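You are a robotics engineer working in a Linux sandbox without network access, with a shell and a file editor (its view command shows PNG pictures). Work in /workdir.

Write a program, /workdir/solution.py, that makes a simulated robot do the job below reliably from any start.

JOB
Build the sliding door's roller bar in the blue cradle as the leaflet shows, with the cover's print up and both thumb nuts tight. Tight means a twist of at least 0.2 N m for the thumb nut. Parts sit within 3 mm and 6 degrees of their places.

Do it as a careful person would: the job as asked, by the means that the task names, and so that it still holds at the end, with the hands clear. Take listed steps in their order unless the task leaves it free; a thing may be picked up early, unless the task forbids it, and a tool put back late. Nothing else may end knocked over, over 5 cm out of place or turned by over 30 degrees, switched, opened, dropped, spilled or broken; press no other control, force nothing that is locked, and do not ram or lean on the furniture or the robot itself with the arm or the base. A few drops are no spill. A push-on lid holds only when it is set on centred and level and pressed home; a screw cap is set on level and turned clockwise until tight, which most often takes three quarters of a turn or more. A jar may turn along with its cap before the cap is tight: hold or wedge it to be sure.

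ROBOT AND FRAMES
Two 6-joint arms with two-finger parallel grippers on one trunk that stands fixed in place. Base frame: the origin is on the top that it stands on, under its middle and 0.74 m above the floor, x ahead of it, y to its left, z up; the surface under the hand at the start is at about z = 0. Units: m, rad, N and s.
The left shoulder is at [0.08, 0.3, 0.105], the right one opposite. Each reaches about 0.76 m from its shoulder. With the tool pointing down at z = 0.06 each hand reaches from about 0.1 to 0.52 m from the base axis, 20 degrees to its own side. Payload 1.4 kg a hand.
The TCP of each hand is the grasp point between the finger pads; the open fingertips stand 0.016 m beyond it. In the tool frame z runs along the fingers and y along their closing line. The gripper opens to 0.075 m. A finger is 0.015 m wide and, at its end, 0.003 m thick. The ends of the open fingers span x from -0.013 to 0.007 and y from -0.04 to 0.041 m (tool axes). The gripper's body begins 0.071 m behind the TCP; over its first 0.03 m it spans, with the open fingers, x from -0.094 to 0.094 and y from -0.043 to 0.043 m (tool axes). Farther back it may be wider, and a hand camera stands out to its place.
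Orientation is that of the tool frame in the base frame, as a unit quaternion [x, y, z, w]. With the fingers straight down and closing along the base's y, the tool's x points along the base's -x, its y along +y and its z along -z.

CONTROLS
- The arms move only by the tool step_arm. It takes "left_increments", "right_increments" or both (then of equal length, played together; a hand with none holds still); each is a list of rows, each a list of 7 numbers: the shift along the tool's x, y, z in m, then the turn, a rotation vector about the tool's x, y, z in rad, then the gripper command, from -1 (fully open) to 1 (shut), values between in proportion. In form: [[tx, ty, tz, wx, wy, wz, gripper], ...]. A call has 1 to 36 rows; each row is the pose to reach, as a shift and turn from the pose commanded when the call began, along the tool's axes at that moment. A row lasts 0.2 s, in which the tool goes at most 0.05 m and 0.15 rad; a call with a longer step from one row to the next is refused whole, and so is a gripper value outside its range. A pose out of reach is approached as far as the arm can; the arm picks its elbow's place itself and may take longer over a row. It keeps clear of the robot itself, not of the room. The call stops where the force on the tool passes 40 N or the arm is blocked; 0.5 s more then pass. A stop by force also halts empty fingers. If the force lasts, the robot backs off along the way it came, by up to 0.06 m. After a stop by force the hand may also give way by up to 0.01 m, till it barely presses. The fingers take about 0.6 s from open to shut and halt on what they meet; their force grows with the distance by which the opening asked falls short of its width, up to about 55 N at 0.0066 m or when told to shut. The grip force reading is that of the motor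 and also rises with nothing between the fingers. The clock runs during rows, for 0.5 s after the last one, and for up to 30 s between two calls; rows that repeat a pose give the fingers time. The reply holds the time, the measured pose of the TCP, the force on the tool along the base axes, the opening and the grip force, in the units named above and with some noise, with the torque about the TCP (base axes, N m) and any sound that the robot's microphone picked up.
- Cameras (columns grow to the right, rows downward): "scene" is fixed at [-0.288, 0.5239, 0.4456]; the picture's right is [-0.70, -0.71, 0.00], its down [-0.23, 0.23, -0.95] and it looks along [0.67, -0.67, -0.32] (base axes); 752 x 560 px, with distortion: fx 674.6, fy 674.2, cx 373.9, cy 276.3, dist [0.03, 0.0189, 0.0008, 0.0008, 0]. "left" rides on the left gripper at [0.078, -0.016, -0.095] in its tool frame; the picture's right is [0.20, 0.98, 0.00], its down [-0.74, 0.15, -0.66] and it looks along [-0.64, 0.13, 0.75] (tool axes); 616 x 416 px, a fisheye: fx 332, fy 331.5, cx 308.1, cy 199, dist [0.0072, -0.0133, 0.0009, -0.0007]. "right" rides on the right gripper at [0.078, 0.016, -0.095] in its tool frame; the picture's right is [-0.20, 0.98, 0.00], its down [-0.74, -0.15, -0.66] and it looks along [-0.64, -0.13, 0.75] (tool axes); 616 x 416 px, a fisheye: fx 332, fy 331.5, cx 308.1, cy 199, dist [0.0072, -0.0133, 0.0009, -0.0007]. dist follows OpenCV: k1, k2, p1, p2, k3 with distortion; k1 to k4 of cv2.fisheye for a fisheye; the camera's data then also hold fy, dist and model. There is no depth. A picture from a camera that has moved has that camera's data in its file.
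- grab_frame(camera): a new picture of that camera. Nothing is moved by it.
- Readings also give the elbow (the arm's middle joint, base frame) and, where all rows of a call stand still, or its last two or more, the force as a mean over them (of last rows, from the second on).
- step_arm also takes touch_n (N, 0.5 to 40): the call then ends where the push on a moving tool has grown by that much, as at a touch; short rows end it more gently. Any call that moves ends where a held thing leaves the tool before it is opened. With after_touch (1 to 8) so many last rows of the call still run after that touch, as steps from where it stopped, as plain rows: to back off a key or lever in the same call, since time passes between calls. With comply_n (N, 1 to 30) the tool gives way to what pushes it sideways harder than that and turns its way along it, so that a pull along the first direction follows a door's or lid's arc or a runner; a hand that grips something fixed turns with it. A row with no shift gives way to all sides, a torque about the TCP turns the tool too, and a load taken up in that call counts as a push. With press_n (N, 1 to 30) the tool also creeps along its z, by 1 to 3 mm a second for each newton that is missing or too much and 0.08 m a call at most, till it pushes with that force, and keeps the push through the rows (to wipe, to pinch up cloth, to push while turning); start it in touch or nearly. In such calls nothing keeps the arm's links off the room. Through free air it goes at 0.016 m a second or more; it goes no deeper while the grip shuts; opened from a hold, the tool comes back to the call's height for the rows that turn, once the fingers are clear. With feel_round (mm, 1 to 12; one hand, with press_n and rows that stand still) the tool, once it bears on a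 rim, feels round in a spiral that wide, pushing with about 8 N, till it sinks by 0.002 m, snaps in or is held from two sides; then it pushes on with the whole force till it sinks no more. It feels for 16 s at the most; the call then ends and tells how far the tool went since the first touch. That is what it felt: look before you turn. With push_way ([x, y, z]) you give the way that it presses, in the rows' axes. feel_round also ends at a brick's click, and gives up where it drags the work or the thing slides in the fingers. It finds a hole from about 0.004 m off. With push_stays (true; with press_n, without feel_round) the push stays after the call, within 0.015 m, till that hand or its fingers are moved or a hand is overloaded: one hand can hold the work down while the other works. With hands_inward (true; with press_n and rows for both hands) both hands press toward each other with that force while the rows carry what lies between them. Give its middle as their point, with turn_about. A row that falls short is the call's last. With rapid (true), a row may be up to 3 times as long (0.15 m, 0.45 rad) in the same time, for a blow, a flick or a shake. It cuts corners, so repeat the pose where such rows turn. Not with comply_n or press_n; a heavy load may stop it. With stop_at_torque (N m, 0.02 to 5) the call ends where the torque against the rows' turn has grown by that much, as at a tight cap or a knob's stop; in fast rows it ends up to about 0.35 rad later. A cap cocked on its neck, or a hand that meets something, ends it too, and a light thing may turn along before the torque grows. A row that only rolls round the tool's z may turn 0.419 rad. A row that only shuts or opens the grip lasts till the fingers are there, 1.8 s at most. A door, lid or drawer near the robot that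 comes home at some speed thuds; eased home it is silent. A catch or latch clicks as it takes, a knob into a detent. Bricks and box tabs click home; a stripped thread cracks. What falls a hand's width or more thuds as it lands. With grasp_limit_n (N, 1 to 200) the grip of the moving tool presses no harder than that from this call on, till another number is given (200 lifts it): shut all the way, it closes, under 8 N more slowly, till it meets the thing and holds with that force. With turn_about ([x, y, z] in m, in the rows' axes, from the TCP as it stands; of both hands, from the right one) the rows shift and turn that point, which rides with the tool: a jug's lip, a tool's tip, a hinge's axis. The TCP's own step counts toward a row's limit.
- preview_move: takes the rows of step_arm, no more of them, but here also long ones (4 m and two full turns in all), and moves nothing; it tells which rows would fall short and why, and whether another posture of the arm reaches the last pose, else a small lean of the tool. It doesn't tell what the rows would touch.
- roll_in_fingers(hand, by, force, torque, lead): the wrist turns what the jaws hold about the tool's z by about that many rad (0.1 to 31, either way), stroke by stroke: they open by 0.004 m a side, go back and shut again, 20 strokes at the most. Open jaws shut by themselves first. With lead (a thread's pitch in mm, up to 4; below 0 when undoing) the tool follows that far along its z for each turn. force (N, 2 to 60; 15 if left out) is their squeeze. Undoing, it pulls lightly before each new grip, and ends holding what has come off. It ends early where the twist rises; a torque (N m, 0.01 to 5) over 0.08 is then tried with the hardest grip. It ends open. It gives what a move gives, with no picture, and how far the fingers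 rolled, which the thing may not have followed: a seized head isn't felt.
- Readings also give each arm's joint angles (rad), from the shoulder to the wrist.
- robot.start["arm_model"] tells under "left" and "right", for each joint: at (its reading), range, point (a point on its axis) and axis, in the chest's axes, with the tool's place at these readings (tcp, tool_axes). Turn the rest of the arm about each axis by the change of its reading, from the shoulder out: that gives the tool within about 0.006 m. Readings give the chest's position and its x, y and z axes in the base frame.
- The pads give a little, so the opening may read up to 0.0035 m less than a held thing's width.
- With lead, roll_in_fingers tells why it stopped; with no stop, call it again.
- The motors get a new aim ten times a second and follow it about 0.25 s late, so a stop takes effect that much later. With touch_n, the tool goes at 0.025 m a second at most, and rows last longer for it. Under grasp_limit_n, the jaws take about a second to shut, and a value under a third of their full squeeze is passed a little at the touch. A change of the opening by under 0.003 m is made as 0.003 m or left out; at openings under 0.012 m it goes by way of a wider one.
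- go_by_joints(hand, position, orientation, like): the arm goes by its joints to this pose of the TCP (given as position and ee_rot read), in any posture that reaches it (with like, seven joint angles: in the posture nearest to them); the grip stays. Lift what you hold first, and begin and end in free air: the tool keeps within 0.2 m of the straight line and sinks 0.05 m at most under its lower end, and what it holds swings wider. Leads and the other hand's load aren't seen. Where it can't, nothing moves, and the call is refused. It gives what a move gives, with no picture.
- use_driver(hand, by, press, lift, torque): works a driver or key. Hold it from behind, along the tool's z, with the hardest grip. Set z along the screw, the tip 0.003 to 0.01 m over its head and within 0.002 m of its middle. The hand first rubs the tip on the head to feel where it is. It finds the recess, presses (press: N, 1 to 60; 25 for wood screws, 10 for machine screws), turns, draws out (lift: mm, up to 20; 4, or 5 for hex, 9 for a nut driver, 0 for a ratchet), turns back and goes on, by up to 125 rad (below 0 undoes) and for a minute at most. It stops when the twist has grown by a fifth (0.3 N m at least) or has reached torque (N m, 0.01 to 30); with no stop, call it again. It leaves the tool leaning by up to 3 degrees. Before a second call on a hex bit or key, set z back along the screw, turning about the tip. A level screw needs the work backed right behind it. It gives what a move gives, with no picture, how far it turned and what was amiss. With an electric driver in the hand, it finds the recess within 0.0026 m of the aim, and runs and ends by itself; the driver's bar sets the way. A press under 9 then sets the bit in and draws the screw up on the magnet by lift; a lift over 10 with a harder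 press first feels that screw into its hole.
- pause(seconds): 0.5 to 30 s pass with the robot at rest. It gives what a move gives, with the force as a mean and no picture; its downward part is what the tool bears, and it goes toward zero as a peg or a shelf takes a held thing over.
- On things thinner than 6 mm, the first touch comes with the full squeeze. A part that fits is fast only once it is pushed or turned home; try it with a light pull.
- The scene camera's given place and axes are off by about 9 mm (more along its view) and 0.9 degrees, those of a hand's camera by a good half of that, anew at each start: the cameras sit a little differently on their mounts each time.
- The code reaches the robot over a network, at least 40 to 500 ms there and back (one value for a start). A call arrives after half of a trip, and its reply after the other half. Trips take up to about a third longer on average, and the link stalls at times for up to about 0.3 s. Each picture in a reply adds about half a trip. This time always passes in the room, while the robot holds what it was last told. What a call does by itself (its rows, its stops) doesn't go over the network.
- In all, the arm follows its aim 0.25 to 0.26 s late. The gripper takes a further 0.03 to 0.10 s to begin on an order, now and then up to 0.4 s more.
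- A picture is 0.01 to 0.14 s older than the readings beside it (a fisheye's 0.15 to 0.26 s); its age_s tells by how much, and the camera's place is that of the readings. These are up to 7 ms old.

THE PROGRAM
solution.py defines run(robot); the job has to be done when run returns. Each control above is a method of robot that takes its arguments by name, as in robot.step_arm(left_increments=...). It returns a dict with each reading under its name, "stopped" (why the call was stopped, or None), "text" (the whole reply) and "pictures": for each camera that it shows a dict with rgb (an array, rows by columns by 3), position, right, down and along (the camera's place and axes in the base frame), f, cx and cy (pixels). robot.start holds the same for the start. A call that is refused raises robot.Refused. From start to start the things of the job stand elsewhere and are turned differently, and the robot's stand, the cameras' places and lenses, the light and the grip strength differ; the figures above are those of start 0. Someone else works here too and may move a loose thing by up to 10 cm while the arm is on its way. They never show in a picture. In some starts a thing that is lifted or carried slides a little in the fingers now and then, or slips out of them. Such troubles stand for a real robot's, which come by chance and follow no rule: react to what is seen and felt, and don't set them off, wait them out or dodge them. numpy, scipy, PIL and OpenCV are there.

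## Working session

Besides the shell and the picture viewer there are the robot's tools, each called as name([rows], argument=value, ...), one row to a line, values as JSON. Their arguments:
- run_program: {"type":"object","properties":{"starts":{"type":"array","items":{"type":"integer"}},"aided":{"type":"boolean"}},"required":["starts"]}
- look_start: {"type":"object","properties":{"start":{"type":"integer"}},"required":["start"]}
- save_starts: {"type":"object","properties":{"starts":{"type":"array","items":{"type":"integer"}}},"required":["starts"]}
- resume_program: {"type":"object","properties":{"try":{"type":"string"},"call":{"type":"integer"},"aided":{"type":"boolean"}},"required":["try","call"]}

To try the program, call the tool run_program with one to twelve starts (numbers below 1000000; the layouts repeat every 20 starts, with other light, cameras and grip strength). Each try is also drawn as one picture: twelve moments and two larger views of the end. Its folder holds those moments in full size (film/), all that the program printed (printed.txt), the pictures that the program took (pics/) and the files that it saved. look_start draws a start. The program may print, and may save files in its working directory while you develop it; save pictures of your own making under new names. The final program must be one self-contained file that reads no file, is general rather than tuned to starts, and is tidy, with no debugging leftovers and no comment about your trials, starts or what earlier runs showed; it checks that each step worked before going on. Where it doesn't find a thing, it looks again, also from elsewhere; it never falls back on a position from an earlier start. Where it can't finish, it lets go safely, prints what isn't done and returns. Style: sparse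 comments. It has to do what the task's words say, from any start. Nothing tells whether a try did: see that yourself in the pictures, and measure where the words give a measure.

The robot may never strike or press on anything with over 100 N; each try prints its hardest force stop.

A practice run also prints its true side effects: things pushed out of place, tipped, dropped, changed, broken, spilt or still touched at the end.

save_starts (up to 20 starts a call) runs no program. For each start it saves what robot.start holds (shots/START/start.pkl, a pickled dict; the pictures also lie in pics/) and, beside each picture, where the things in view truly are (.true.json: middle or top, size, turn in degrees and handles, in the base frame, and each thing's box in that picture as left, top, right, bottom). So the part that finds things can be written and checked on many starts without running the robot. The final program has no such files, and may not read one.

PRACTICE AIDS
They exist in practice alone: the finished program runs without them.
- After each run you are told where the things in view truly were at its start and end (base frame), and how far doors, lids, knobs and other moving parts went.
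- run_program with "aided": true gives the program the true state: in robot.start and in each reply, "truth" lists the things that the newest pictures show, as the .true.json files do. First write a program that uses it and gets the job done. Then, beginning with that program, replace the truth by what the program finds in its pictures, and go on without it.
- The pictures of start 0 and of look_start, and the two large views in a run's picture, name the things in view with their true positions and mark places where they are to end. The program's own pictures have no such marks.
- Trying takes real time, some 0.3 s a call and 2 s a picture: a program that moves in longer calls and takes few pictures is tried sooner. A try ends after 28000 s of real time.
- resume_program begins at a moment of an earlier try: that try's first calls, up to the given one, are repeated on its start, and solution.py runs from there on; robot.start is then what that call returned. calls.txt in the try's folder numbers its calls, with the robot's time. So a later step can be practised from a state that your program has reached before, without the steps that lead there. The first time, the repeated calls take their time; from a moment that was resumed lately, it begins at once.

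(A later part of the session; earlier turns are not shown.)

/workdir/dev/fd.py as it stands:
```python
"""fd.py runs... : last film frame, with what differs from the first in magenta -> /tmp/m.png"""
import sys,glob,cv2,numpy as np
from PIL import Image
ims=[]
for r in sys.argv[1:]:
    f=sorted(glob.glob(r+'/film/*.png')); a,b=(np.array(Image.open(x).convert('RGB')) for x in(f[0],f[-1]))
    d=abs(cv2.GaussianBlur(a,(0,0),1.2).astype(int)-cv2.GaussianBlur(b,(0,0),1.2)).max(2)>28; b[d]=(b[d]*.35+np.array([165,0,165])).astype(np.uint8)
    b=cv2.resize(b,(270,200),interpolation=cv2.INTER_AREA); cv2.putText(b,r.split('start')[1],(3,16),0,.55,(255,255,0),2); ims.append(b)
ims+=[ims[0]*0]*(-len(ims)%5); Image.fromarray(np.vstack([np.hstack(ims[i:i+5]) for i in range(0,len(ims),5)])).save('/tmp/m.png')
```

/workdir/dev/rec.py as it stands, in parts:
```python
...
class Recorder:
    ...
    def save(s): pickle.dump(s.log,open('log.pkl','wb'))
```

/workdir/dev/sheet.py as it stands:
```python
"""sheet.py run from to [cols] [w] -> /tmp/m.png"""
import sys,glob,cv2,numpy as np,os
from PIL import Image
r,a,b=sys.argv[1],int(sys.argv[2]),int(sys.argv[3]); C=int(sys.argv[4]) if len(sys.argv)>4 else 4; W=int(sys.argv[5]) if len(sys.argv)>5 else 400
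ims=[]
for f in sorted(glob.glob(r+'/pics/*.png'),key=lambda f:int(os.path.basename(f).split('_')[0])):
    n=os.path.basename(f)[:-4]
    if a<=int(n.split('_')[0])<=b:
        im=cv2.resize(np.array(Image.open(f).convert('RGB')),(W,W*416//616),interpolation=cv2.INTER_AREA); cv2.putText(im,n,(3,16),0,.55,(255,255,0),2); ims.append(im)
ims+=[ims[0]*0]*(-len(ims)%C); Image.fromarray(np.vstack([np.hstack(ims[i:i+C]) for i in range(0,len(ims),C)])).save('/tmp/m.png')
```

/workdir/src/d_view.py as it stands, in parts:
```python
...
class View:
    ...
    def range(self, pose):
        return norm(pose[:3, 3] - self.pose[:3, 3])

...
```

View /workdir/runs/043_start245/film.png

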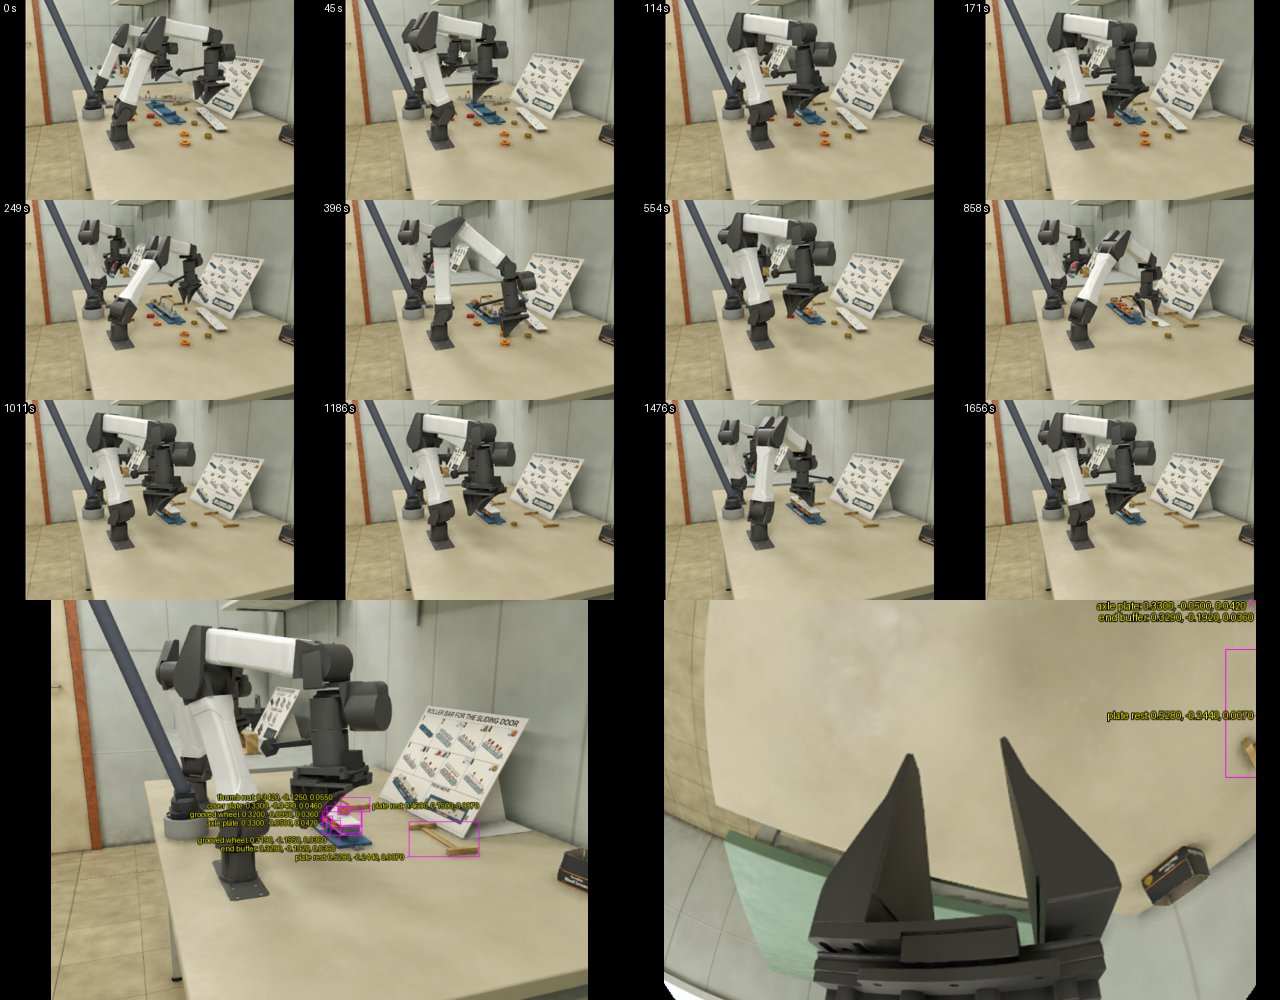

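```bash
cd /workdir; cp /tmp/m.png /tmp/fd.png; awk '$2>740 && $2<900' runs/043_start245/calls.txt | grep -v step_arm | tr '\n' ';'; ls runs/043_start245/pics | grep png | tr '\n' ' '
```

```text
303 743.9 s grab_frame;310 762.7 s grab_frame;312 766.3 s grab_frame;315 771.9 s grab_frame;319 777.5 s grab_frame;321 783.9 s grab_frame;328 799.8 s grab_frame;329 801.5 s go_by_joints;331 806.0 s grab_frame;333 814.1 s grab_frame;336 820.1 s go_by_joints;338 824.3 s go_by_joints;343 834.3 s go_by_joints;345 838.6 s grab_frame;346 842.5 s go_by_joints;348 846.6 s grab_frame;356 867.7 s grab_frame;357 868.9 s go_by_joints;359 872.1 s grab_frame;361 876.0 s grab_frame;363 879.7 s grab_frame;366 885.3 s grab_frame;370 890.8 s grab_frame;373 899.8 s grab_frame;000_left.png 000_right.png 000_scene.png 008_left.png 010_left.png 013_left.png 015_left.png 018_left.png 020_left.png 023_left.png 025_left.png 028_right.png 030_right.png 033_right.png 035_right.png 038_right.png 040_right.png 043_right.png 045_right.png 051_left.png 061_left.png 064_left.png 066_left.png 071_left.png 076_left.png 078_left.png 086_left.png 088_left.png 092_left.png 096_left.png 099_left.png 107_left.png 109_left.png 113_left.png 117_left.png 123_right.png 132_right.png 134_right.png 136_right.png 138_right.png 142_right.png 146_right.png 150_left.png 158_left.png 160_left.png 164_left.png 169_left.png 171_left.png 178_left.png 180_left.png 183_left.png 188_left.png 191_right.png 198_right.png 200_right.png 204_right.png 208_right.png 210_right.png 217_right.png 219_right.png 222_right.png 226_right.png 228_right.png 235_right.png 237_right.png 240_right.png 245_right.png 249_left.png 256_left.png 258_left.png 261_left.png 265_left.png 269_left.png 276_left.png 283_left.png 288_right.png 295_right.png 297_right.png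 300_right.png 304_right.png 309_left.png 316_left.png 318_left.png 321_left.png 326_left.png 328_left.png 334_left.png 336_left.png 339_left.png 344_left.png 348_right.png 355_right.png 358_right.png 361_right.png 365_right.png 367_right.png 374_right.png 377_right.png 380_right.png 392_right.png 395_right.png 404_right.png 407_right.png 409_right.png 411_right.png 414_right.png 418_right.png 421_right.png 429_right.png 431_right.png 434_right.png 438_right.png 445_left.png 448_left.png 455_left.png 463_left.png 470_left.png 478_left.png 485_left.png 494_left.png 501_left.png 509_left.png 516_left.png 524_left.png 532_left.png 540_left.png 547_left.png 555_left.png 561_right.png 563_right.png 569_right.png 571_right.png 574_right.png 578_right.png 581_right.png 584_right.png 592_right.png 599_right.png 606_right.png 613_right.png 621_right.png 628_right.png 635_right.png 643_right.png 650_right.png 658_right.png 666_right.png 675_right.png 
```

View /tmp/fd.png

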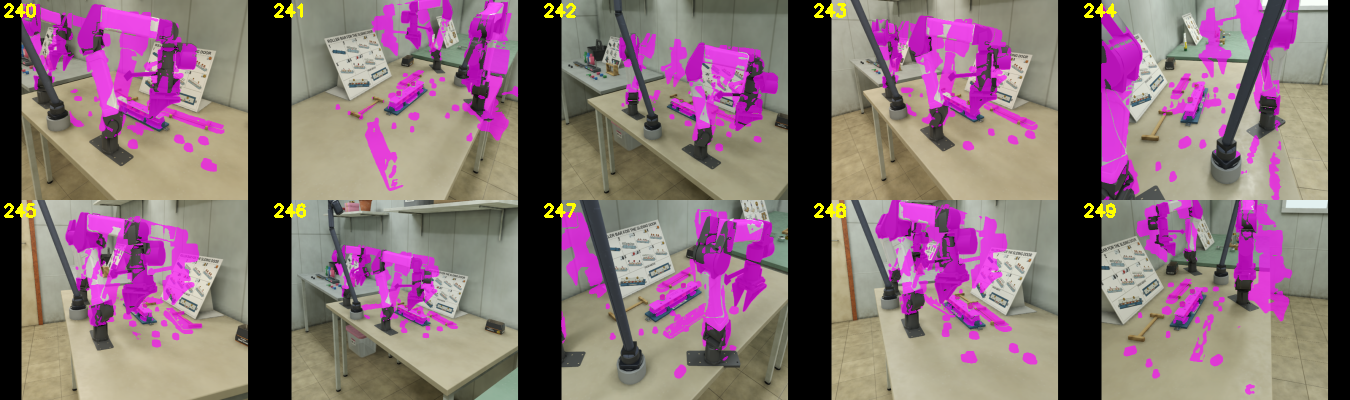

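```bash
cd /workdir; python3 dev/sheet.py runs/043_start245 348 418 4 400; sed -n 310,372p runs/043_start245/calls.txt | tr '\n' ';'
```

```text
310 762.7 s grab_frame;311 766.1 s step_arm;312 766.3 s grab_frame;313 770.7 s step_arm;314 771.8 s step_arm;315 771.9 s grab_frame;316 773.5 s step_arm;317 776.0 s step_arm;318 777.3 s step_arm;319 777.5 s grab_frame;320 783.8 s step_arm;321 783.9 s grab_frame;322 785.7 s step_arm;323 789.0 s step_arm;324 792.3 s step_arm;325 794.2 s step_arm;326 796.5 s step_arm;327 799.6 s step_arm;328 799.8 s grab_frame;329 801.5 s go_by_joints;330 805.9 s step_arm;331 806.0 s grab_frame;332 814.0 s step_arm;333 814.1 s grab_frame;334 815.9 s step_arm;335 819.2 s step_arm;336 820.1 s go_by_joints;337 823.4 s step_arm;338 824.3 s go_by_joints;339 827.4 s step_arm;340 828.9 s step_arm;341 830.5 s step_arm;342 833.1 s step_arm;343 834.3 s go_by_joints;344 838.4 s step_arm;345 838.6 s grab_frame;346 842.5 s go_by_joints;347 846.4 s step_arm;348 846.6 s grab_frame;349 848.3 s step_arm;350 851.6 s step_arm;351 854.9 s step_arm;352 858.2 s step_arm;353 859.5 s step_arm;354 861.8 s step_arm;355 867.6 s step_arm;356 867.7 s grab_frame;357 868.9 s go_by_joints;358 872.0 s step_arm;359 872.1 s grab_frame;360 875.8 s step_arm;361 876.0 s grab_frame;362 879.5 s step_arm;363 879.7 s grab_frame;364 884.0 s step_arm;365 885.1 s step_arm;366 885.3 s grab_frame;367 886.9 s step_arm;368 889.4 s step_arm;369 890.7 s step_arm;370 890.8 s grab_frame;371 892.7 s step_arm;372 899.6 s step_arm;
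```

View /tmp/m.png

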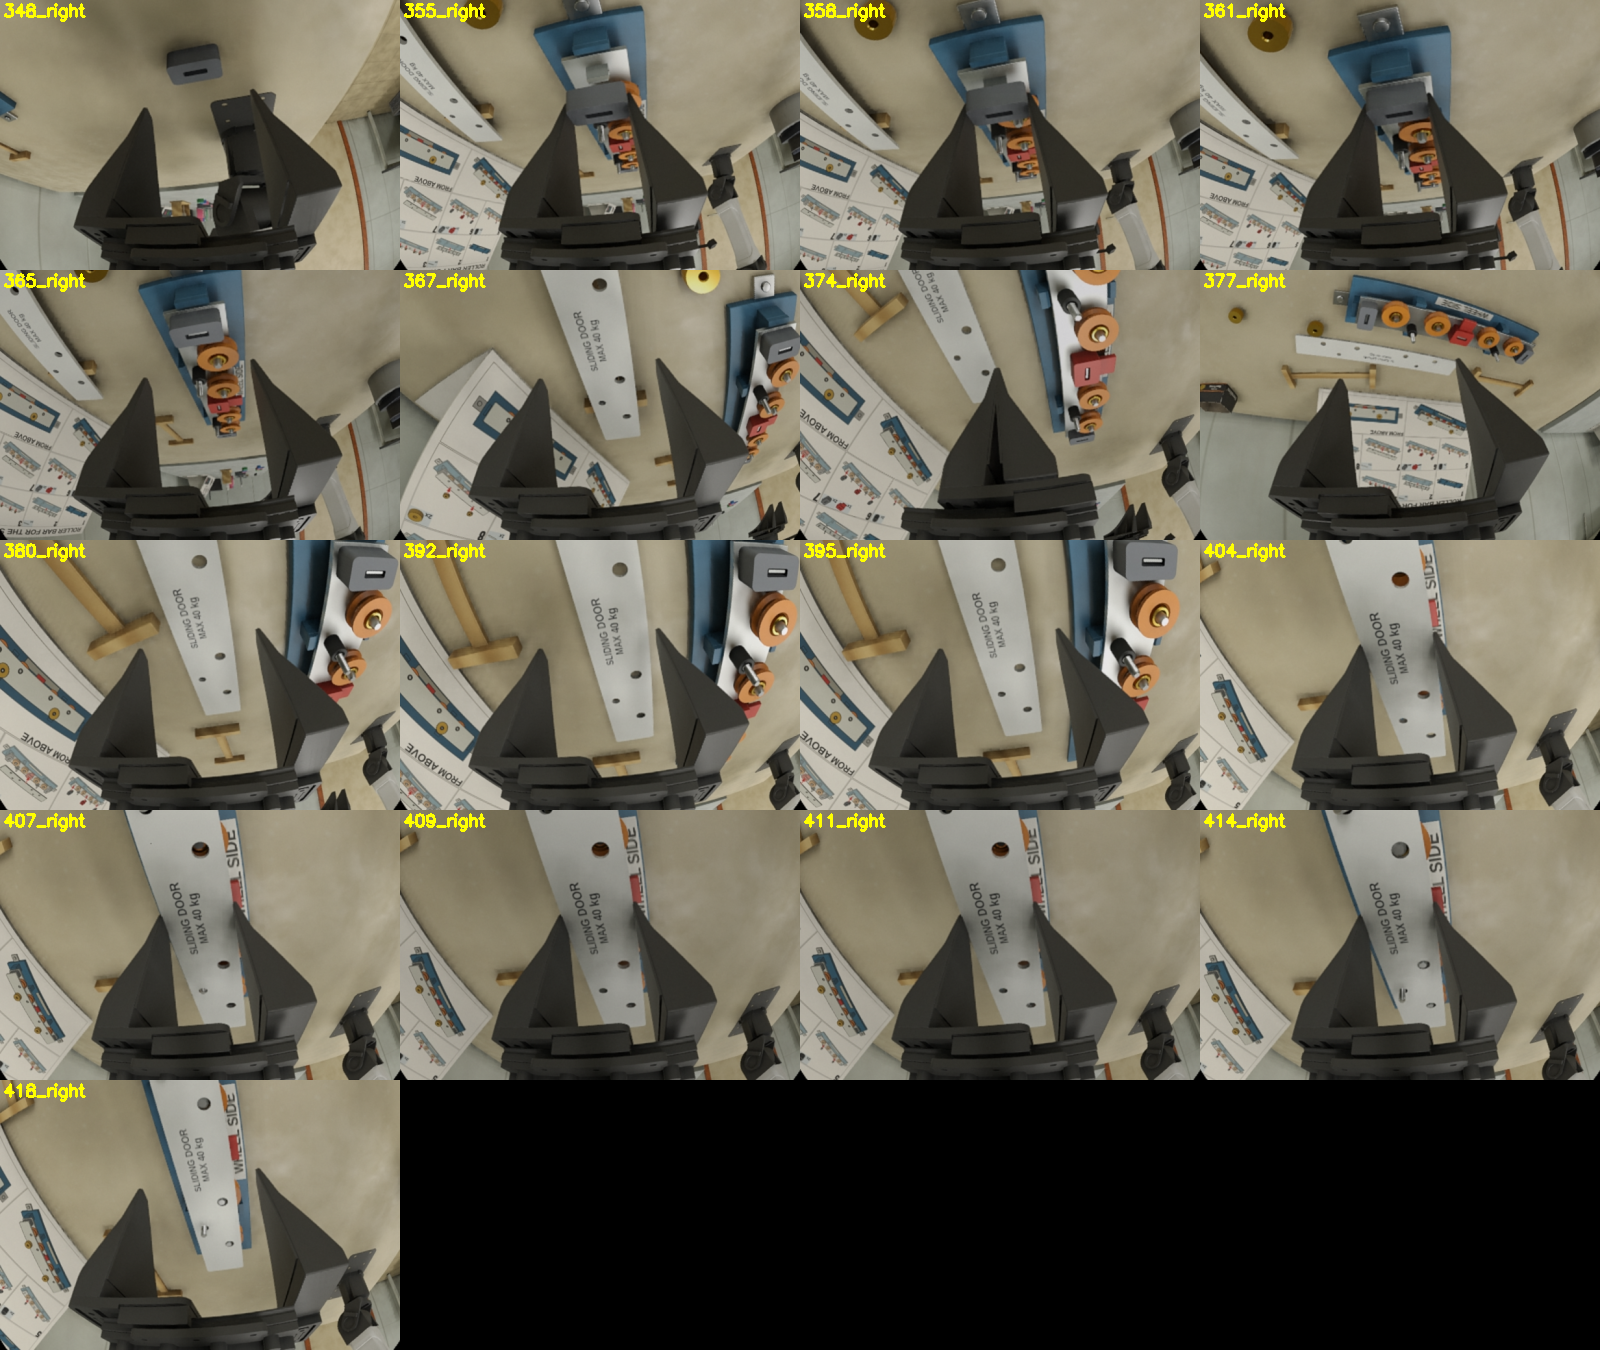

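run_program(starts=[250,251,252,253,254,255,256,257,258,259])

```text
start 250: the program ran to its end; ended at 1520 s after 557 calls; force stops 0; side effects: none; picture: runs/044_start250/film.png
truly, at the start (base frame, m): axle plate middle [0.347, 0.535, 0.029], turned -118.0 degrees; flanged bush middle [0.148, 0.284, 0.008], turned 55.0 degrees; grooved wheel middle [0.141, -0.166, 0.006], turned -39.0 degrees; flanged bush middle [0.163, 0.18, 0.008], turned 4.0 degrees; grooved wheel middle [0.185, -0.298, 0.006], turned -77.0 degrees; grooved wheel middle [0.325, -0.215, 0.006], turned -34.0 degrees; flanged bush middle [0.26, 0.392, 0.008], turned 47.0 degrees; spacer sleeve middle [0.209, 0.153, 0.008], turned -91.0 degrees; end buffer middle [0.253, 0.535, 0.008], turned -104.0 degrees; spacer sleeve middle [0.21, 0.394, 0.008], turned -80.0 degrees; end buffer middle [0.383, 0.597, 0.008], turned -121.0 degrees; track guide middle [0.244, 0.253, 0.008], turned 151.0 degrees; cover plate middle [0.46, -0.081, 0.016], turned -93.0 degrees; thumb nut middle [0.101, 0.013, 0.007], turned -140.0 degrees; thumb nut middle [0.219, 0.073, 0.007], turned -4.0 degrees; plate rest middle [0.451, 0.395, 0.007], turned -89.0 degrees
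truly, at the end (base frame, m): axle plate middle [0.33, 0.15, 0.042], turned -90.0 degrees; grooved wheel middle [0.32, 0.195, 0.036], turned -39.0 degrees; grooved wheel middle [0.319, 0.044, 0.036], turned 118.0 degrees; grooved wheel middle [0.319, 0.105, 0.036], turned -4.0 degrees; grooved wheel middle [0.321, 0.254, 0.036], turned -74.0 degrees; end buffer middle [0.331, 0.291, 0.036], turned -91.0 degrees; end buffer middle [0.329, 0.008, 0.036], turned 89.0 degrees; track guide middle [0.32, 0.15, 0.036], turned -91.0 degrees; cover plate middle [0.33, 0.149, 0.046], turned -91.0 degrees; thumb nut middle [0.341, 0.075, 0.055], turned -110.0 degrees; thumb nut middle [0.343, 0.225, 0.055], turned 15.0 degrees; plate rest middle [0.451, 0.395, 0.007], turned -89.0 degrees; plate rest middle [0.46, -0.081, 0.007], turned -93.0 degrees; box of wood screws middle [0.64, -0.36, 0.026], turned -81.0 degrees
The roller bar is built and both nuts are tight.

start 251: the program ran to its end; ended at 1507 s after 597 calls; force stops 0; side effects: none; picture: runs/044_start251/film.png
truly, at the start (base frame, m): axle plate middle [0.468, 0.136, 0.032], turned 66.0 degrees; flanged bush middle [0.258, 0.223, 0.008], turned -104.0 degrees; grooved wheel middle [0.207, -0.206, 0.006], turned 150.0 degrees; flanged bush middle [0.151, -0.055, 0.008], turned 161.0 degrees; flanged bush middle [0.229, -0.076, 0.008], turned 62.0 degrees; grooved wheel middle [0.131, -0.209, 0.006], turned 57.0 degrees; flanged bush middle [0.453, 0.248, 0.008], turned -6.0 degrees; grooved wheel middle [0.21, -0.285, 0.006], turned -67.0 degrees; spacer sleeve middle [0.189, -0.082, 0.008], turned -135.0 degrees; end buffer middle [0.52, -0.045, 0.008], turned -75.0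 degrees; spacer sleeve middle [0.238, 0.015, 0.008], turned 84.0 degrees; end buffer middle [0.256, 0.078, 0.008], turned -86.0 degrees; track guide middle [0.24, -0.131, 0.008], turned -37.0 degrees; cover plate middle [0.481, -0.246, 0.016], turned -103.0 degrees; thumb nut middle [0.368, -0.388, 0.007], turned -156.0 degrees; thumb nut middle [0.296, -0.439, 0.007], turned -26.0 degrees
truly, at the end (base frame, m): axle plate middle [0.33, -0.15, 0.042], turned -90.0 degrees; grooved wheel middle [0.321, -0.044, 0.036], turned 165.0 degrees; flanged bush middle [0.32, -0.105, 0.036], turned 145.0 degrees; grooved wheel middle [0.319, -0.255, 0.036], turned -89.0 degrees; flanged bush middle [0.321, -0.045, 0.036], turned 16.0 degrees; grooved wheel middle [0.32, -0.194, 0.036], turned -4.0 degrees; flanged bush middle [0.319, -0.255, 0.036], turned -87.0 degrees; grooved wheel middle [0.32, -0.105, 0.036], turned -8.0 degrees; spacer sleeve middle [0.343, -0.075, 0.036], turned -150.0 degrees; end buffer middle [0.329, -0.291, 0.036], turned -90.0 degrees; spacer sleeve middle [0.341, -0.224, 0.036], turned 38.0 degrees; end buffer middle [0.331, -0.008, 0.036], turned -91.0 degrees; track guide middle [0.321, -0.15, 0.036], turned -90.0 degrees; cover plate middle [0.329, -0.149, 0.046], turned -90.0 degrees; thumb nut middle [0.343, -0.075, 0.055], turned -123.0 degrees; thumb nut middle [0.341, -0.225, 0.055], turned -24.0 degrees
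The roller bar is built and both nuts are tight.

start 252: the program ran to its end; ended at 1596 s after 620 calls; force stops 0; side effects: none; picture: runs/044_start252/film.png
truly, at the start (base frame, m): axle plate middle [0.233, 0.106, 0.024], turned 31.0 degrees; flanged bush middle [0.271, 0.377, 0.008], turned -49.0 degrees; grooved wheel middle [0.251, -0.142, 0.006], turned 129.0 degrees; flanged bush middle [0.183, 0.537, 0.008], turned 93.0 degrees; grooved wheel middle [0.352, -0.077, 0.006], turned -168.0 degrees; flanged bush middle [0.271, 0.534, 0.008], turned 170.0 degrees; grooved wheel middle [0.388, 0.007, 0.006], turned -152.0 degrees; flanged bush middle [0.129, 0.32, 0.008], turned -174.0 degrees; grooved wheel middle [0.177, -0.042, 0.006], turned -180.0 degrees; spacer sleeve middle [0.364, 0.515, 0.008], turned -1.0 degrees; end buffer middle [0.395, 0.455, 0.008], turned -166.0 degrees; spacer sleeve middle [0.192, 0.235, 0.008], turned -167.0 degrees; end buffer middle [0.239, 0.294, 0.008], turned 70.0 degrees; track guide middle [0.392, -0.236, 0.008], turned -167.0 degrees; cover plate middle [0.46, -0.05, 0.016], turned -90.0 degrees; thumb nut middle [0.19, -0.148, 0.007], turned 82.0 degrees
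truly, at the end (base frame, m): axle plate middle [0.33, 0.15, 0.042], turned -90.0 degrees; grooved wheel middle [0.32, 0.195, 0.036], turned 173.0 degrees; grooved wheel middle [0.32, 0.254, 0.036], turned -139.0 degrees; grooved wheel middle [0.319, 0.105, 0.036], turned -167.0 degrees; grooved wheel middle [0.319, 0.045, 0.036], turned -151.0 degrees; end buffer middle [0.331, 0.291, 0.036], turned 89.0 degrees; end buffer middle [0.329, 0.008, 0.036], turned -91.0 degrees; track guide middle [0.321, 0.15, 0.036], turned -90.0 degrees; cover plate middle [0.329, 0.149, 0.046], turned -91.0 degrees; thumb nut middle [0.341, 0.074, 0.055], turned 80.0 degrees; plate rest middle [0.46, 0.35, 0.007], turned -90.0 degrees; plate rest middle [0.46, -0.05, 0.007], turned -90.0 degrees
The roller bar is built and both nuts are tight.

start 253: the program ran to its end; ended at 1675 s after 595 calls; force stops 0; side effects: none; picture: runs/044_start253/film.png
truly, at the start (base frame, m): axle plate middle [0.212, 0.171, 0.018], turned -103.0 degrees; flanged bush middle [0.422, 0.24, 0.008], turned -121.0 degrees; grooved wheel middle [0.351, -0.462, 0.006], turned 106.0 degrees; flanged bush middle [0.256, -0.158, 0.008], turned -80.0 degrees; grooved wheel middle [0.16, -0.306, 0.006], turned 55.0 degrees; grooved wheel middle [0.311, -0.544, 0.006], turned 64.0 degrees; flanged bush middle [0.429, -0.061, 0.008], turned -95.0 degrees; grooved wheel middle [0.236, -0.253, 0.006], turned -115.0 degrees; spacer sleeve middle [0.417, 0.401, 0.008], turned 11.0 degrees; spacer sleeve middle [0.341, 0.156, 0.008], turned -156.0 degrees; end buffer middle [0.23, 0.077, 0.008], turned 161.0 degrees; track guide middle [0.507, -0.095, 0.008], turned 165.0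 degrees; cover plate middle [0.426, -0.29, 0.016], turned -87.0 degrees; thumb nut middle [0.23, -0.319, 0.007], turned -26.0 degrees; thumb nut middle [0.5, -0.245, 0.007], turned -173.0 degrees; plate rest middle [0.426, -0.29, 0.007], turned -87.0 degrees
truly, at the end (base frame, m): axle plate middle [0.33, -0.1, 0.042], turned -90.0 degrees; flanged bush middle [0.319, -0.205, 0.036], turned 149.0 degrees; grooved wheel middle [0.321, 0.005, 0.036], turned 166.0 degrees; flanged bush middle [0.321, 0.005, 0.036], turned -134.0 degrees; grooved wheel middle [0.319, -0.205, 0.036], turned 69.0 degrees; flanged bush middle [0.32, -0.056, 0.036], turned -155.0 degrees; grooved wheel middle [0.32, -0.145, 0.036], turned 139.0 degrees; flanged bush middle [0.319, -0.145, 0.036], turned -72.0 degrees; grooved wheel middle [0.321, -0.056, 0.036], turned -72.0 degrees; spacer sleeve middle [0.341, -0.176, 0.036], turned -109.0 degrees; end buffer middle [0.329, -0.242, 0.036], turned 90.0 degrees; spacer sleeve middle [0.343, -0.026, 0.036], turned -174.0 degrees; end buffer middle [0.332, 0.042, 0.036], turned 90.0 degrees; track guide middle [0.321, -0.1, 0.036], turned -91.0 degrees; cover plate middle [0.329, -0.1, 0.046], turned -90.0 degrees; thumb nut middle [0.342, -0.175, 0.055], turned 54.0 degrees
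The roller bar is built and both nuts are tight.

start 254: the program ran to its end; ended at 1674 s after 613 calls; force stops 0; side effects: none; picture: runs/044_start254/film.png
truly, at the start (base frame, m): axle plate middle [0.17, -0.033, 0.028], turned 75.0 degrees; flanged bush middle [0.448, 0.399, 0.008], turned 179.0 degrees; grooved wheel middle [0.151, -0.076, 0.006], turned 73.0 degrees; flanged bush middle [0.219, 0.198, 0.008], turned 70.0 degrees; grooved wheel middle [0.373, -0.263, 0.006], turned 119.0 degrees; flanged bush middle [0.213, 0.389, 0.008], turned -159.0 degrees; grooved wheel middle [0.239, -0.402, 0.006], turned -34.0 degrees; spacer sleeve middle [0.447, 0.288, 0.008], turned -79.0 degrees; end buffer middle [0.339, 0.212, 0.008], turned -93.0 degrees; spacer sleeve middle [0.546, 0.169, 0.008], turned 81.0 degrees; end buffer middle [0.23, 0.294, 0.008], turned 159.0 degrees; track guide middle [0.478, -0.001, 0.008], turned -155.0 degrees; cover plate middle [0.46, -0.25, 0.016], turned -90.0 degrees; thumb nut middle [0.297, -0.314, 0.007], turned -157.0 degrees; thumb nut middle [0.361, -0.354, 0.007], turned 136.0 degrees; plate rest middle [0.46, -0.25, 0.007], turned -90.0 degrees
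truly, at the end (base frame, m): axle plate middle [0.33, -0.05, 0.042], turned -90.0 degrees; grooved wheel middle [0.319, -0.095, 0.036], turned 43.0 degrees; grooved wheel middle [0.321, -0.005, 0.036], turned 164.0 degrees; grooved wheel middle [0.319, -0.155, 0.036], turned 131.0 degrees; flanged bush middle [0.32, -0.095, 0.036], turned 70.0 degrees; grooved wheel middle [0.321, 0.055, 0.036], turned 57.0 degrees; spacer sleeve middle [0.342, -0.126, 0.036], turned 66.0 degrees; end buffer middle [0.329, -0.192, 0.036], turned 92.0 degrees; track guide middle [0.321, -0.05, 0.036], turned -90.0 degrees; cover plate middle [0.329, -0.05, 0.046], turned -90.0 degrees; thumb nut middle [0.343, 0.025, 0.055], turned -144.0 degrees; thumb nut middle [0.341, -0.125, 0.055], turned 141.0 degrees; plate rest middle [0.46, -0.25, 0.007], turned -90.0 degrees; plate rest middle [0.46, 0.15, 0.007], turned -90.0 degrees
The roller bar is built and both nuts are tight.

start 255: the program ran to its end; ended at 1597 s after 605 calls; force stops 0; side effects: none; picture: runs/044_start255/film.png
truly, at the start (base frame, m): axle plate middle [0.423, 0.52, 0.027], turned -174.0 degrees; flanged bush middle [0.13, 0.376, 0.008], turned 126.0 degrees; flanged bush middle [-0.014, 0.474, 0.008], turned 72.0 degrees; grooved wheel middle [0.249, -0.228, 0.006], turned -85.0 degrees; flanged bush middle [0.121, 0.532, 0.008], turned -38.0 degrees; grooved wheel middle [0.471, 0.007, 0.006], turned 44.0 degrees; flanged bush middle [0.207, 0.495, 0.008], turned -38.0 degrees; grooved wheel middle [0.16, -0.094, 0.006], turned 92.0 degrees; spacer sleeve middle [0.358, 0.676, 0.008], turned -37.0 degrees; end buffer middle [0.298, 0.666, 0.008], turned -177.0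 degrees; spacer sleeve middle [0.142, 0.602, 0.008], turned -6.0 degrees; track guide middle [0.389, -0.186, 0.008], turned 33.0 degrees; cover plate middle [0.373, 0.045, 0.016], turned -96.0 degrees; thumb nut middle [0.149, 0.041, 0.007], turned -79.0 degrees; thumb nut middle [0.236, -0.177, 0.007], turned 101.0 degrees; plate rest middle [0.452, 0.412, 0.007], turned -87.0 degrees
truly, at the end (base frame, m): axle plate middle [0.28, 0.2, 0.042], turned -90.0 degrees; grooved wheel middle [0.271, 0.305, 0.036], turned 25.0 degrees; grooved wheel middle [0.27, 0.156, 0.036], turned -26.0 degrees; grooved wheel middle [0.27, 0.095, 0.036], turned 73.0 degrees; grooved wheel middle [0.271, 0.245, 0.036], turned 167.0 degrees; end buffer middle [0.281, 0.342, 0.036], turned -92.0 degrees; track guide middle [0.271, 0.201, 0.036], turned -91.0 degrees; cover plate middle [0.28, 0.2, 0.046], turned -90.0 degrees; thumb nut middle [0.293, 0.275, 0.055], turned -114.0 degrees; thumb nut middle [0.292, 0.125, 0.055], turned 105.0 degrees; plate rest middle [0.452, 0.411, 0.007], turned -87.0 degrees; box of wood screws middle [0.59, -0.31, 0.026], turned -81.0 degrees; plate rest middle [0.373, 0.045, 0.007], turned -96.0 degrees
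The roller bar is built and both nuts are tight.

start 256: the program ran to its end; ended at 1685 s after 609 calls; force stops 0; side effects: none; picture: runs/044_start256/film.png
truly, at the start (base frame, m): axle plate middle [0.39, 0.328, 0.019], turned 165.0 degrees; flanged bush middle [0.288, 0.081, 0.008], turned -142.0 degrees; grooved wheel middle [0.196, -0.209, 0.006], turned -37.0 degrees; flanged bush middle [0.481, -0.101, 0.008], turned 61.0 degrees; grooved wheel middle [0.192, -0.34, 0.006], turned -126.0 degrees; flanged bush middle [0.265, 0.328, 0.008], turned 64.0 degrees; grooved wheel middle [0.327, -0.366, 0.006], turned -9.0 degrees; flanged bush middle [0.348, 0.188, 0.008], turned 117.0 degrees; grooved wheel middle [0.313, -0.492, 0.006], turned -59.0 degrees; spacer sleeve middle [0.184, 0.01, 0.008], turned 76.0 degrees; end buffer middle [0.162, -0.062, 0.008], turned 100.0 degrees; spacer sleeve middle [0.106, 0.14, 0.008], turned 46.0 degrees; end buffer middle [0.585, 0.119, 0.008], turned 110.0 degrees; track guide middle [0.227, -0.46, 0.008], turned 72.0 degrees; cover plate middle [0.464, -0.352, 0.016], turned -90.0 degrees; thumb nut middle [0.396, -0.325, 0.007], turned 14.0 degrees
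truly, at the end (base frame, m): axle plate middle [0.33, -0.15, 0.042], turned -90.0 degrees; flanged bush middle [0.32, -0.105, 0.036], turned -157.0 degrees; grooved wheel middle [0.321, -0.044, 0.036], turned -23.0 degrees; grooved wheel middle [0.319, -0.254, 0.036], turned -35.0 degrees; grooved wheel middle [0.321, -0.105, 0.036], turned 81.0 degrees; flanged bush middle [0.321, -0.045, 0.036], turned 74.0 degrees; grooved wheel middle [0.319, -0.195, 0.036], turned 1.0 degrees; end buffer middle [0.332, -0.008, 0.036], turned 89.0 degrees; end buffer middle [0.329, -0.292, 0.036], turned 89.0 degrees; track guide middle [0.321, -0.15, 0.036], turned -90.0 degrees; cover plate middle [0.33, -0.15, 0.046], turned -91.0 degrees; thumb nut middle [0.343, -0.075, 0.055], turned 27.0 degrees; thumb nut middle [0.341, -0.225, 0.055], turned -9.0 degrees; plate rest middle [0.464, -0.352, 0.007], turned -90.0 degrees
The roller bar is built and both nuts are tight.

start 257: the program ran to its end; ended at 1563 s after 622 calls; force stops 0; side effects: none; picture: runs/044_start257/film.png
truly, at the start (base frame, m): axle plate middle [0.668, 0.528, 0.018], turned -22.0 degrees; flanged bush middle [0.631, 0.329, 0.008], turned -130.0 degrees; grooved wheel middle [0.3, 0.177, 0.006], turned -121.0 degrees; flanged bush middle [0.501, 0.168, 0.008], turned -135.0 degrees; grooved wheel middle [0.035, 0.114, 0.006], turned -8.0 degrees; flanged bush middle [0.362, 0.323, 0.008], turned 56.0 degrees; grooved wheel middle [0.233, 0.127, 0.006], turned 140.0 degrees; flanged bush middle [0.481, 0.408, 0.008], turned -54.0 degrees; grooved wheel middle [0.265, 0.271, 0.006], turned 117.0 degrees; spacer sleeve middle [0.558, 0.382, 0.008], turned 150.0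 degrees; end buffer middle [0.523, 0.482, 0.008], turned -135.0 degrees; spacer sleeve middle [0.43, 0.412, 0.008], turned 126.0 degrees; end buffer middle [0.354, 0.452, 0.008], turned -161.0 degrees; track guide middle [0.415, 0.301, 0.008], turned 108.0 degrees; cover plate middle [0.335, -0.036, 0.016], turned -153.0 degrees; thumb nut middle [0.474, 0.1, 0.007], turned 148.0 degrees
truly, at the end (base frame, m): axle plate middle [0.41, 0.156, 0.042], turned -135.0 degrees; grooved wheel middle [0.479, 0.237, 0.036], turned -106.0 degrees; grooved wheel middle [0.329, 0.089, 0.036], turned 22.0 degrees; grooved wheel middle [0.436, 0.194, 0.036], turned 171.0 degrees; grooved wheel middle [0.372, 0.132, 0.036], turned 57.0 degrees; end buffer middle [0.511, 0.255, 0.036], turned -136.0 degrees; track guide middle [0.404, 0.162, 0.036], turned -135.0 degrees; cover plate middle [0.41, 0.156, 0.046], turned -136.0 degrees; thumb nut middle [0.472, 0.2, 0.055], turned 118.0 degrees; thumb nut middle [0.365, 0.095, 0.055], turned -171.0 degrees; box of wood screws middle [0.269, -0.424, 0.026], turned -126.0 degrees; contact glue tube middle [-0.071, -0.764, 0.075], turned -144.0 degrees
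The roller bar is built and both nuts are tight.

start 258: the program ran to its end; ended at 1467 s after 579 calls; force stops 0; side effects: none; picture: runs/044_start258/film.png
truly, at the start (base frame, m): axle plate middle [0.198, 0.084, 0.018], turned 91.0 degrees; flanged bush middle [0.389, 0.121, 0.008], turned 108.0 degrees; grooved wheel middle [0.227, -0.543, 0.006], turned -171.0 degrees; flanged bush middle [0.295, 0.089, 0.008], turned -161.0 degrees; grooved wheel middle [0.161, -0.344, 0.006], turned 159.0 degrees; flanged bush middle [0.272, -0.093, 0.008], turned 49.0 degrees; grooved wheel middle [0.25, -0.183, 0.006], turned -93.0 degrees; flanged bush middle [0.279, 0.233, 0.008], turned 24.0 degrees; spacer sleeve middle [0.434, 0.257, 0.008], turned -165.0 degrees; end buffer middle [0.129, 0.174, 0.008], turned 148.0 degrees; spacer sleeve middle [0.337, 0.129, 0.008], turned 140.0 degrees; end buffer middle [0.282, 0.139, 0.008], turned -82.0 degrees; track guide middle [0.477, -0.126, 0.008], turned 174.0 degrees; cover plate middle [0.484, -0.38, 0.016], turned -93.0 degrees; thumb nut middle [0.4, -0.237, 0.007], turned 82.0 degrees; thumb nut middle [0.302, -0.56, 0.007], turned 15.0 degrees
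truly, at the end (base frame, m): axle plate middle [0.33, -0.15, 0.042], turned -90.0 degrees; grooved wheel middle [0.319, -0.195, 0.036], turned -96.0 degrees; flanged bush middle [0.321, -0.045, 0.036], turned -175.0 degrees; grooved wheel middle [0.319, -0.255, 0.036], turned 159.0 degrees; flanged bush middle [0.32, -0.105, 0.036], turned 106.0 degrees; grooved wheel middle [0.321, -0.045, 0.036], turned -76.0 degrees; grooved wheel middle [0.32, -0.105, 0.036], turned 64.0 degrees; end buffer middle [0.329, -0.292, 0.036], turned 90.0 degrees; spacer sleeve middle [0.343, -0.075, 0.036], turned 128.0 degrees; end buffer middle [0.331, -0.008, 0.036], turned -90.0 degrees; cover plate middle [0.33, -0.149, 0.046], turned -90.0 degrees; thumb nut middle [0.342, -0.075, 0.055], turned 72.0 degrees; thumb nut middle [0.342, -0.225, 0.055], turned 46.0 degrees; plate rest middle [0.484, -0.38, 0.007], turned -93.0 degrees
The roller bar is built and both nuts are tight.

start 259: the program ran to its end; ended at 1471 s after 595 calls; force stops 0; side effects: none; picture: runs/044_start259/film.png
truly, at the start (base frame, m): axle plate middle [0.301, 0.104, 0.028], turned -57.0 degrees; flanged bush middle [0.307, -0.172, 0.008], turned -6.0 degrees; grooved wheel middle [0.45, -0.068, 0.006], turned 147.0 degrees; flanged bush middle [0.105, 0.075, 0.008], turned -139.0 degrees; grooved wheel middle [0.57, -0.49, 0.006], turned -25.0 degrees; flanged bush middle [0.195, -0.191, 0.008], turned -31.0 degrees; grooved wheel middle [0.31, -0.353, 0.006], turned 108.0 degrees; flanged bush middle [0.241, -0.318, 0.008], turned 143.0 degrees; grooved wheel middle [0.726, -0.406, 0.006], turned 131.0 degrees; spacer sleeve middle [0.146, -0.09, 0.008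], turned -93.0 degrees; end buffer middle [0.185, -0.063, 0.008], turned -18.0 degrees; spacer sleeve middle [0.054, -0.083, 0.008], turned -121.0 degrees; end buffer middle [0.131, 0.133, 0.008], turned 8.0 degrees; track guide middle [0.356, -0.23, 0.008], turned -130.0 degrees; cover plate middle [0.643, -0.205, 0.016], turned -45.0 degrees; thumb nut middle [0.5, -0.153, 0.007], turned 72.0 degrees
truly, at the end (base frame, m): axle plate middle [0.41, -0.156, 0.042], turned -45.0 degrees; flanged bush middle [0.329, -0.089, 0.036], turned -6.0 degrees; grooved wheel middle [0.371, -0.13, 0.036], turned 148.0 degrees; flanged bush middle [0.435, -0.194, 0.036], turned 148.0 degrees; grooved wheel middle [0.435, -0.194, 0.036], turned 6.0 degrees; flanged bush middle [0.478, -0.237, 0.036], turned 13.0 degrees; grooved wheel middle [0.329, -0.089, 0.036], turned -176.0 degrees; flanged bush middle [0.371, -0.131, 0.036], turned -127.0 degrees; grooved wheel middle [0.477, -0.237, 0.036], turned 147.0 degrees; spacer sleeve middle [0.366, -0.095, 0.036], turned -167.0 degrees; end buffer middle [0.31, -0.056, 0.036], turned -46.0 degrees; spacer sleeve middle [0.472, -0.201, 0.036], turned -152.0 degrees; end buffer middle [0.51, -0.256, 0.036], turned -45.0 degrees; track guide middle [0.403, -0.162, 0.036], turned -45.0 degrees; cover plate middle [0.41, -0.156, 0.046], turned -45.0 degrees; thumb nut middle [0.472, -0.2, 0.055], turned 24.0 degrees
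The roller bar is built and both nuts are tight.
```

```bash
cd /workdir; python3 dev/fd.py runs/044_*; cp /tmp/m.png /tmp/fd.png
cat > dev/last.py <<'E'
import sys,glob,cv2,numpy as np,os
from PIL import Image
ims=[]
for r in sys.argv[1:]:
    f=sorted(glob.glob(r+'/pics/*.png'),key=lambda f:int(os.path.basename(f).split('_')[0]))[-1]
    im=cv2.resize(np.array(Image.open(f).convert('RGB'))[:330,60:560],(320,211),interpolation=cv2.INTER_AREA); cv2.putText(im,r.split('start')[1],(3,16),0,.55,(255,255,0),2); ims.append(im)
ims+=[ims[0]*0]*(-len(ims)%5); Image.fromarray(np.vstack([np.hstack(ims[i:i+5]) for i in range(0,len(ims),5)])).save('/tmp/m.png')
E
python3 dev/last.py runs/043_* runs/044_*; ls runs/044_start250/pics | head -8; cat runs/044_start250/pics/010_left.json; cat dev/nut2.py; diff <(sed -n '/def stroke/,/def check/p' bak/src_031/j_job.py) <(sed -n '/def stroke/,/def check/p' src/j_job.py)
```

```text
000_left.json
000_left.png
000_right.json
000_right.png
000_scene.json
000_scene.png
008_left.json
008_left.png
{"position": [0.2038, 0.3062, 0.2582], "right": [0.4986, 0.8667, -0.0165], "down": [0.4879, -0.2647, 0.8318], "along": [0.7165, -0.4228, -0.5548], "f": 332.0, "cx": 308.1, "cy": 199.0, "fy": 331.5, "dist": [0.0072, -0.0133, 0.0009, -0.0007], "model": "fisheye", "age_s": 0.178}import sys,pickle,numpy as np
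from scipy.spatial.transform import Rotation as R
for run in sys.argv[1:]:
    L=pickle.load(open(run+'/log.pkl','rb')); out=[]; last=None
    def nut(i,step,p):
        while 0<i<len(L) and L[i][0]!='grab_frame': i+=step
        if not 0<i<len(L): return np.nan
        n=[t for t in L[i][2].get('truth') or [] if 'nut' in t['name'] and np.hypot(*(np.array(t['centre'])-p)[:2])<0.03]
        return n[0]['yaw'] if n else np.nan
    for i,(n,k,d) in enumerate(L):
        if 'stop_at_torque' in k:
            s='left' if 'left_increments' in k else 'right'; p=np.array(d[s+'_position'])
            if last is not None and np.linalg.norm(p-last)>0.05: out.append('\n      ')
            last=p
            yaw=lambda d:np.degrees(np.arctan2(*R.from_quat(d[s+'_ee_rot']).as_matrix()[1::-1,0]))
            h=(yaw(L[i-1][2])-yaw(d)+20)%360-20; t=(nut(i,-1,p)-nut(i,1,p)+20)%360-20
            if d['stopped'] or k['stop_at_torque']>0.2 or abs(h-t)>15: out.append('%s%s h%.0f n%.0f T%.2f|'%('F' if k['stop_at_torque']>0.2 else 'l','!' if d['stopped'] else '',h,t,d[s+'_ft_torque'][2]))
    print(run[-2:],'   ',' '.join(out))
```

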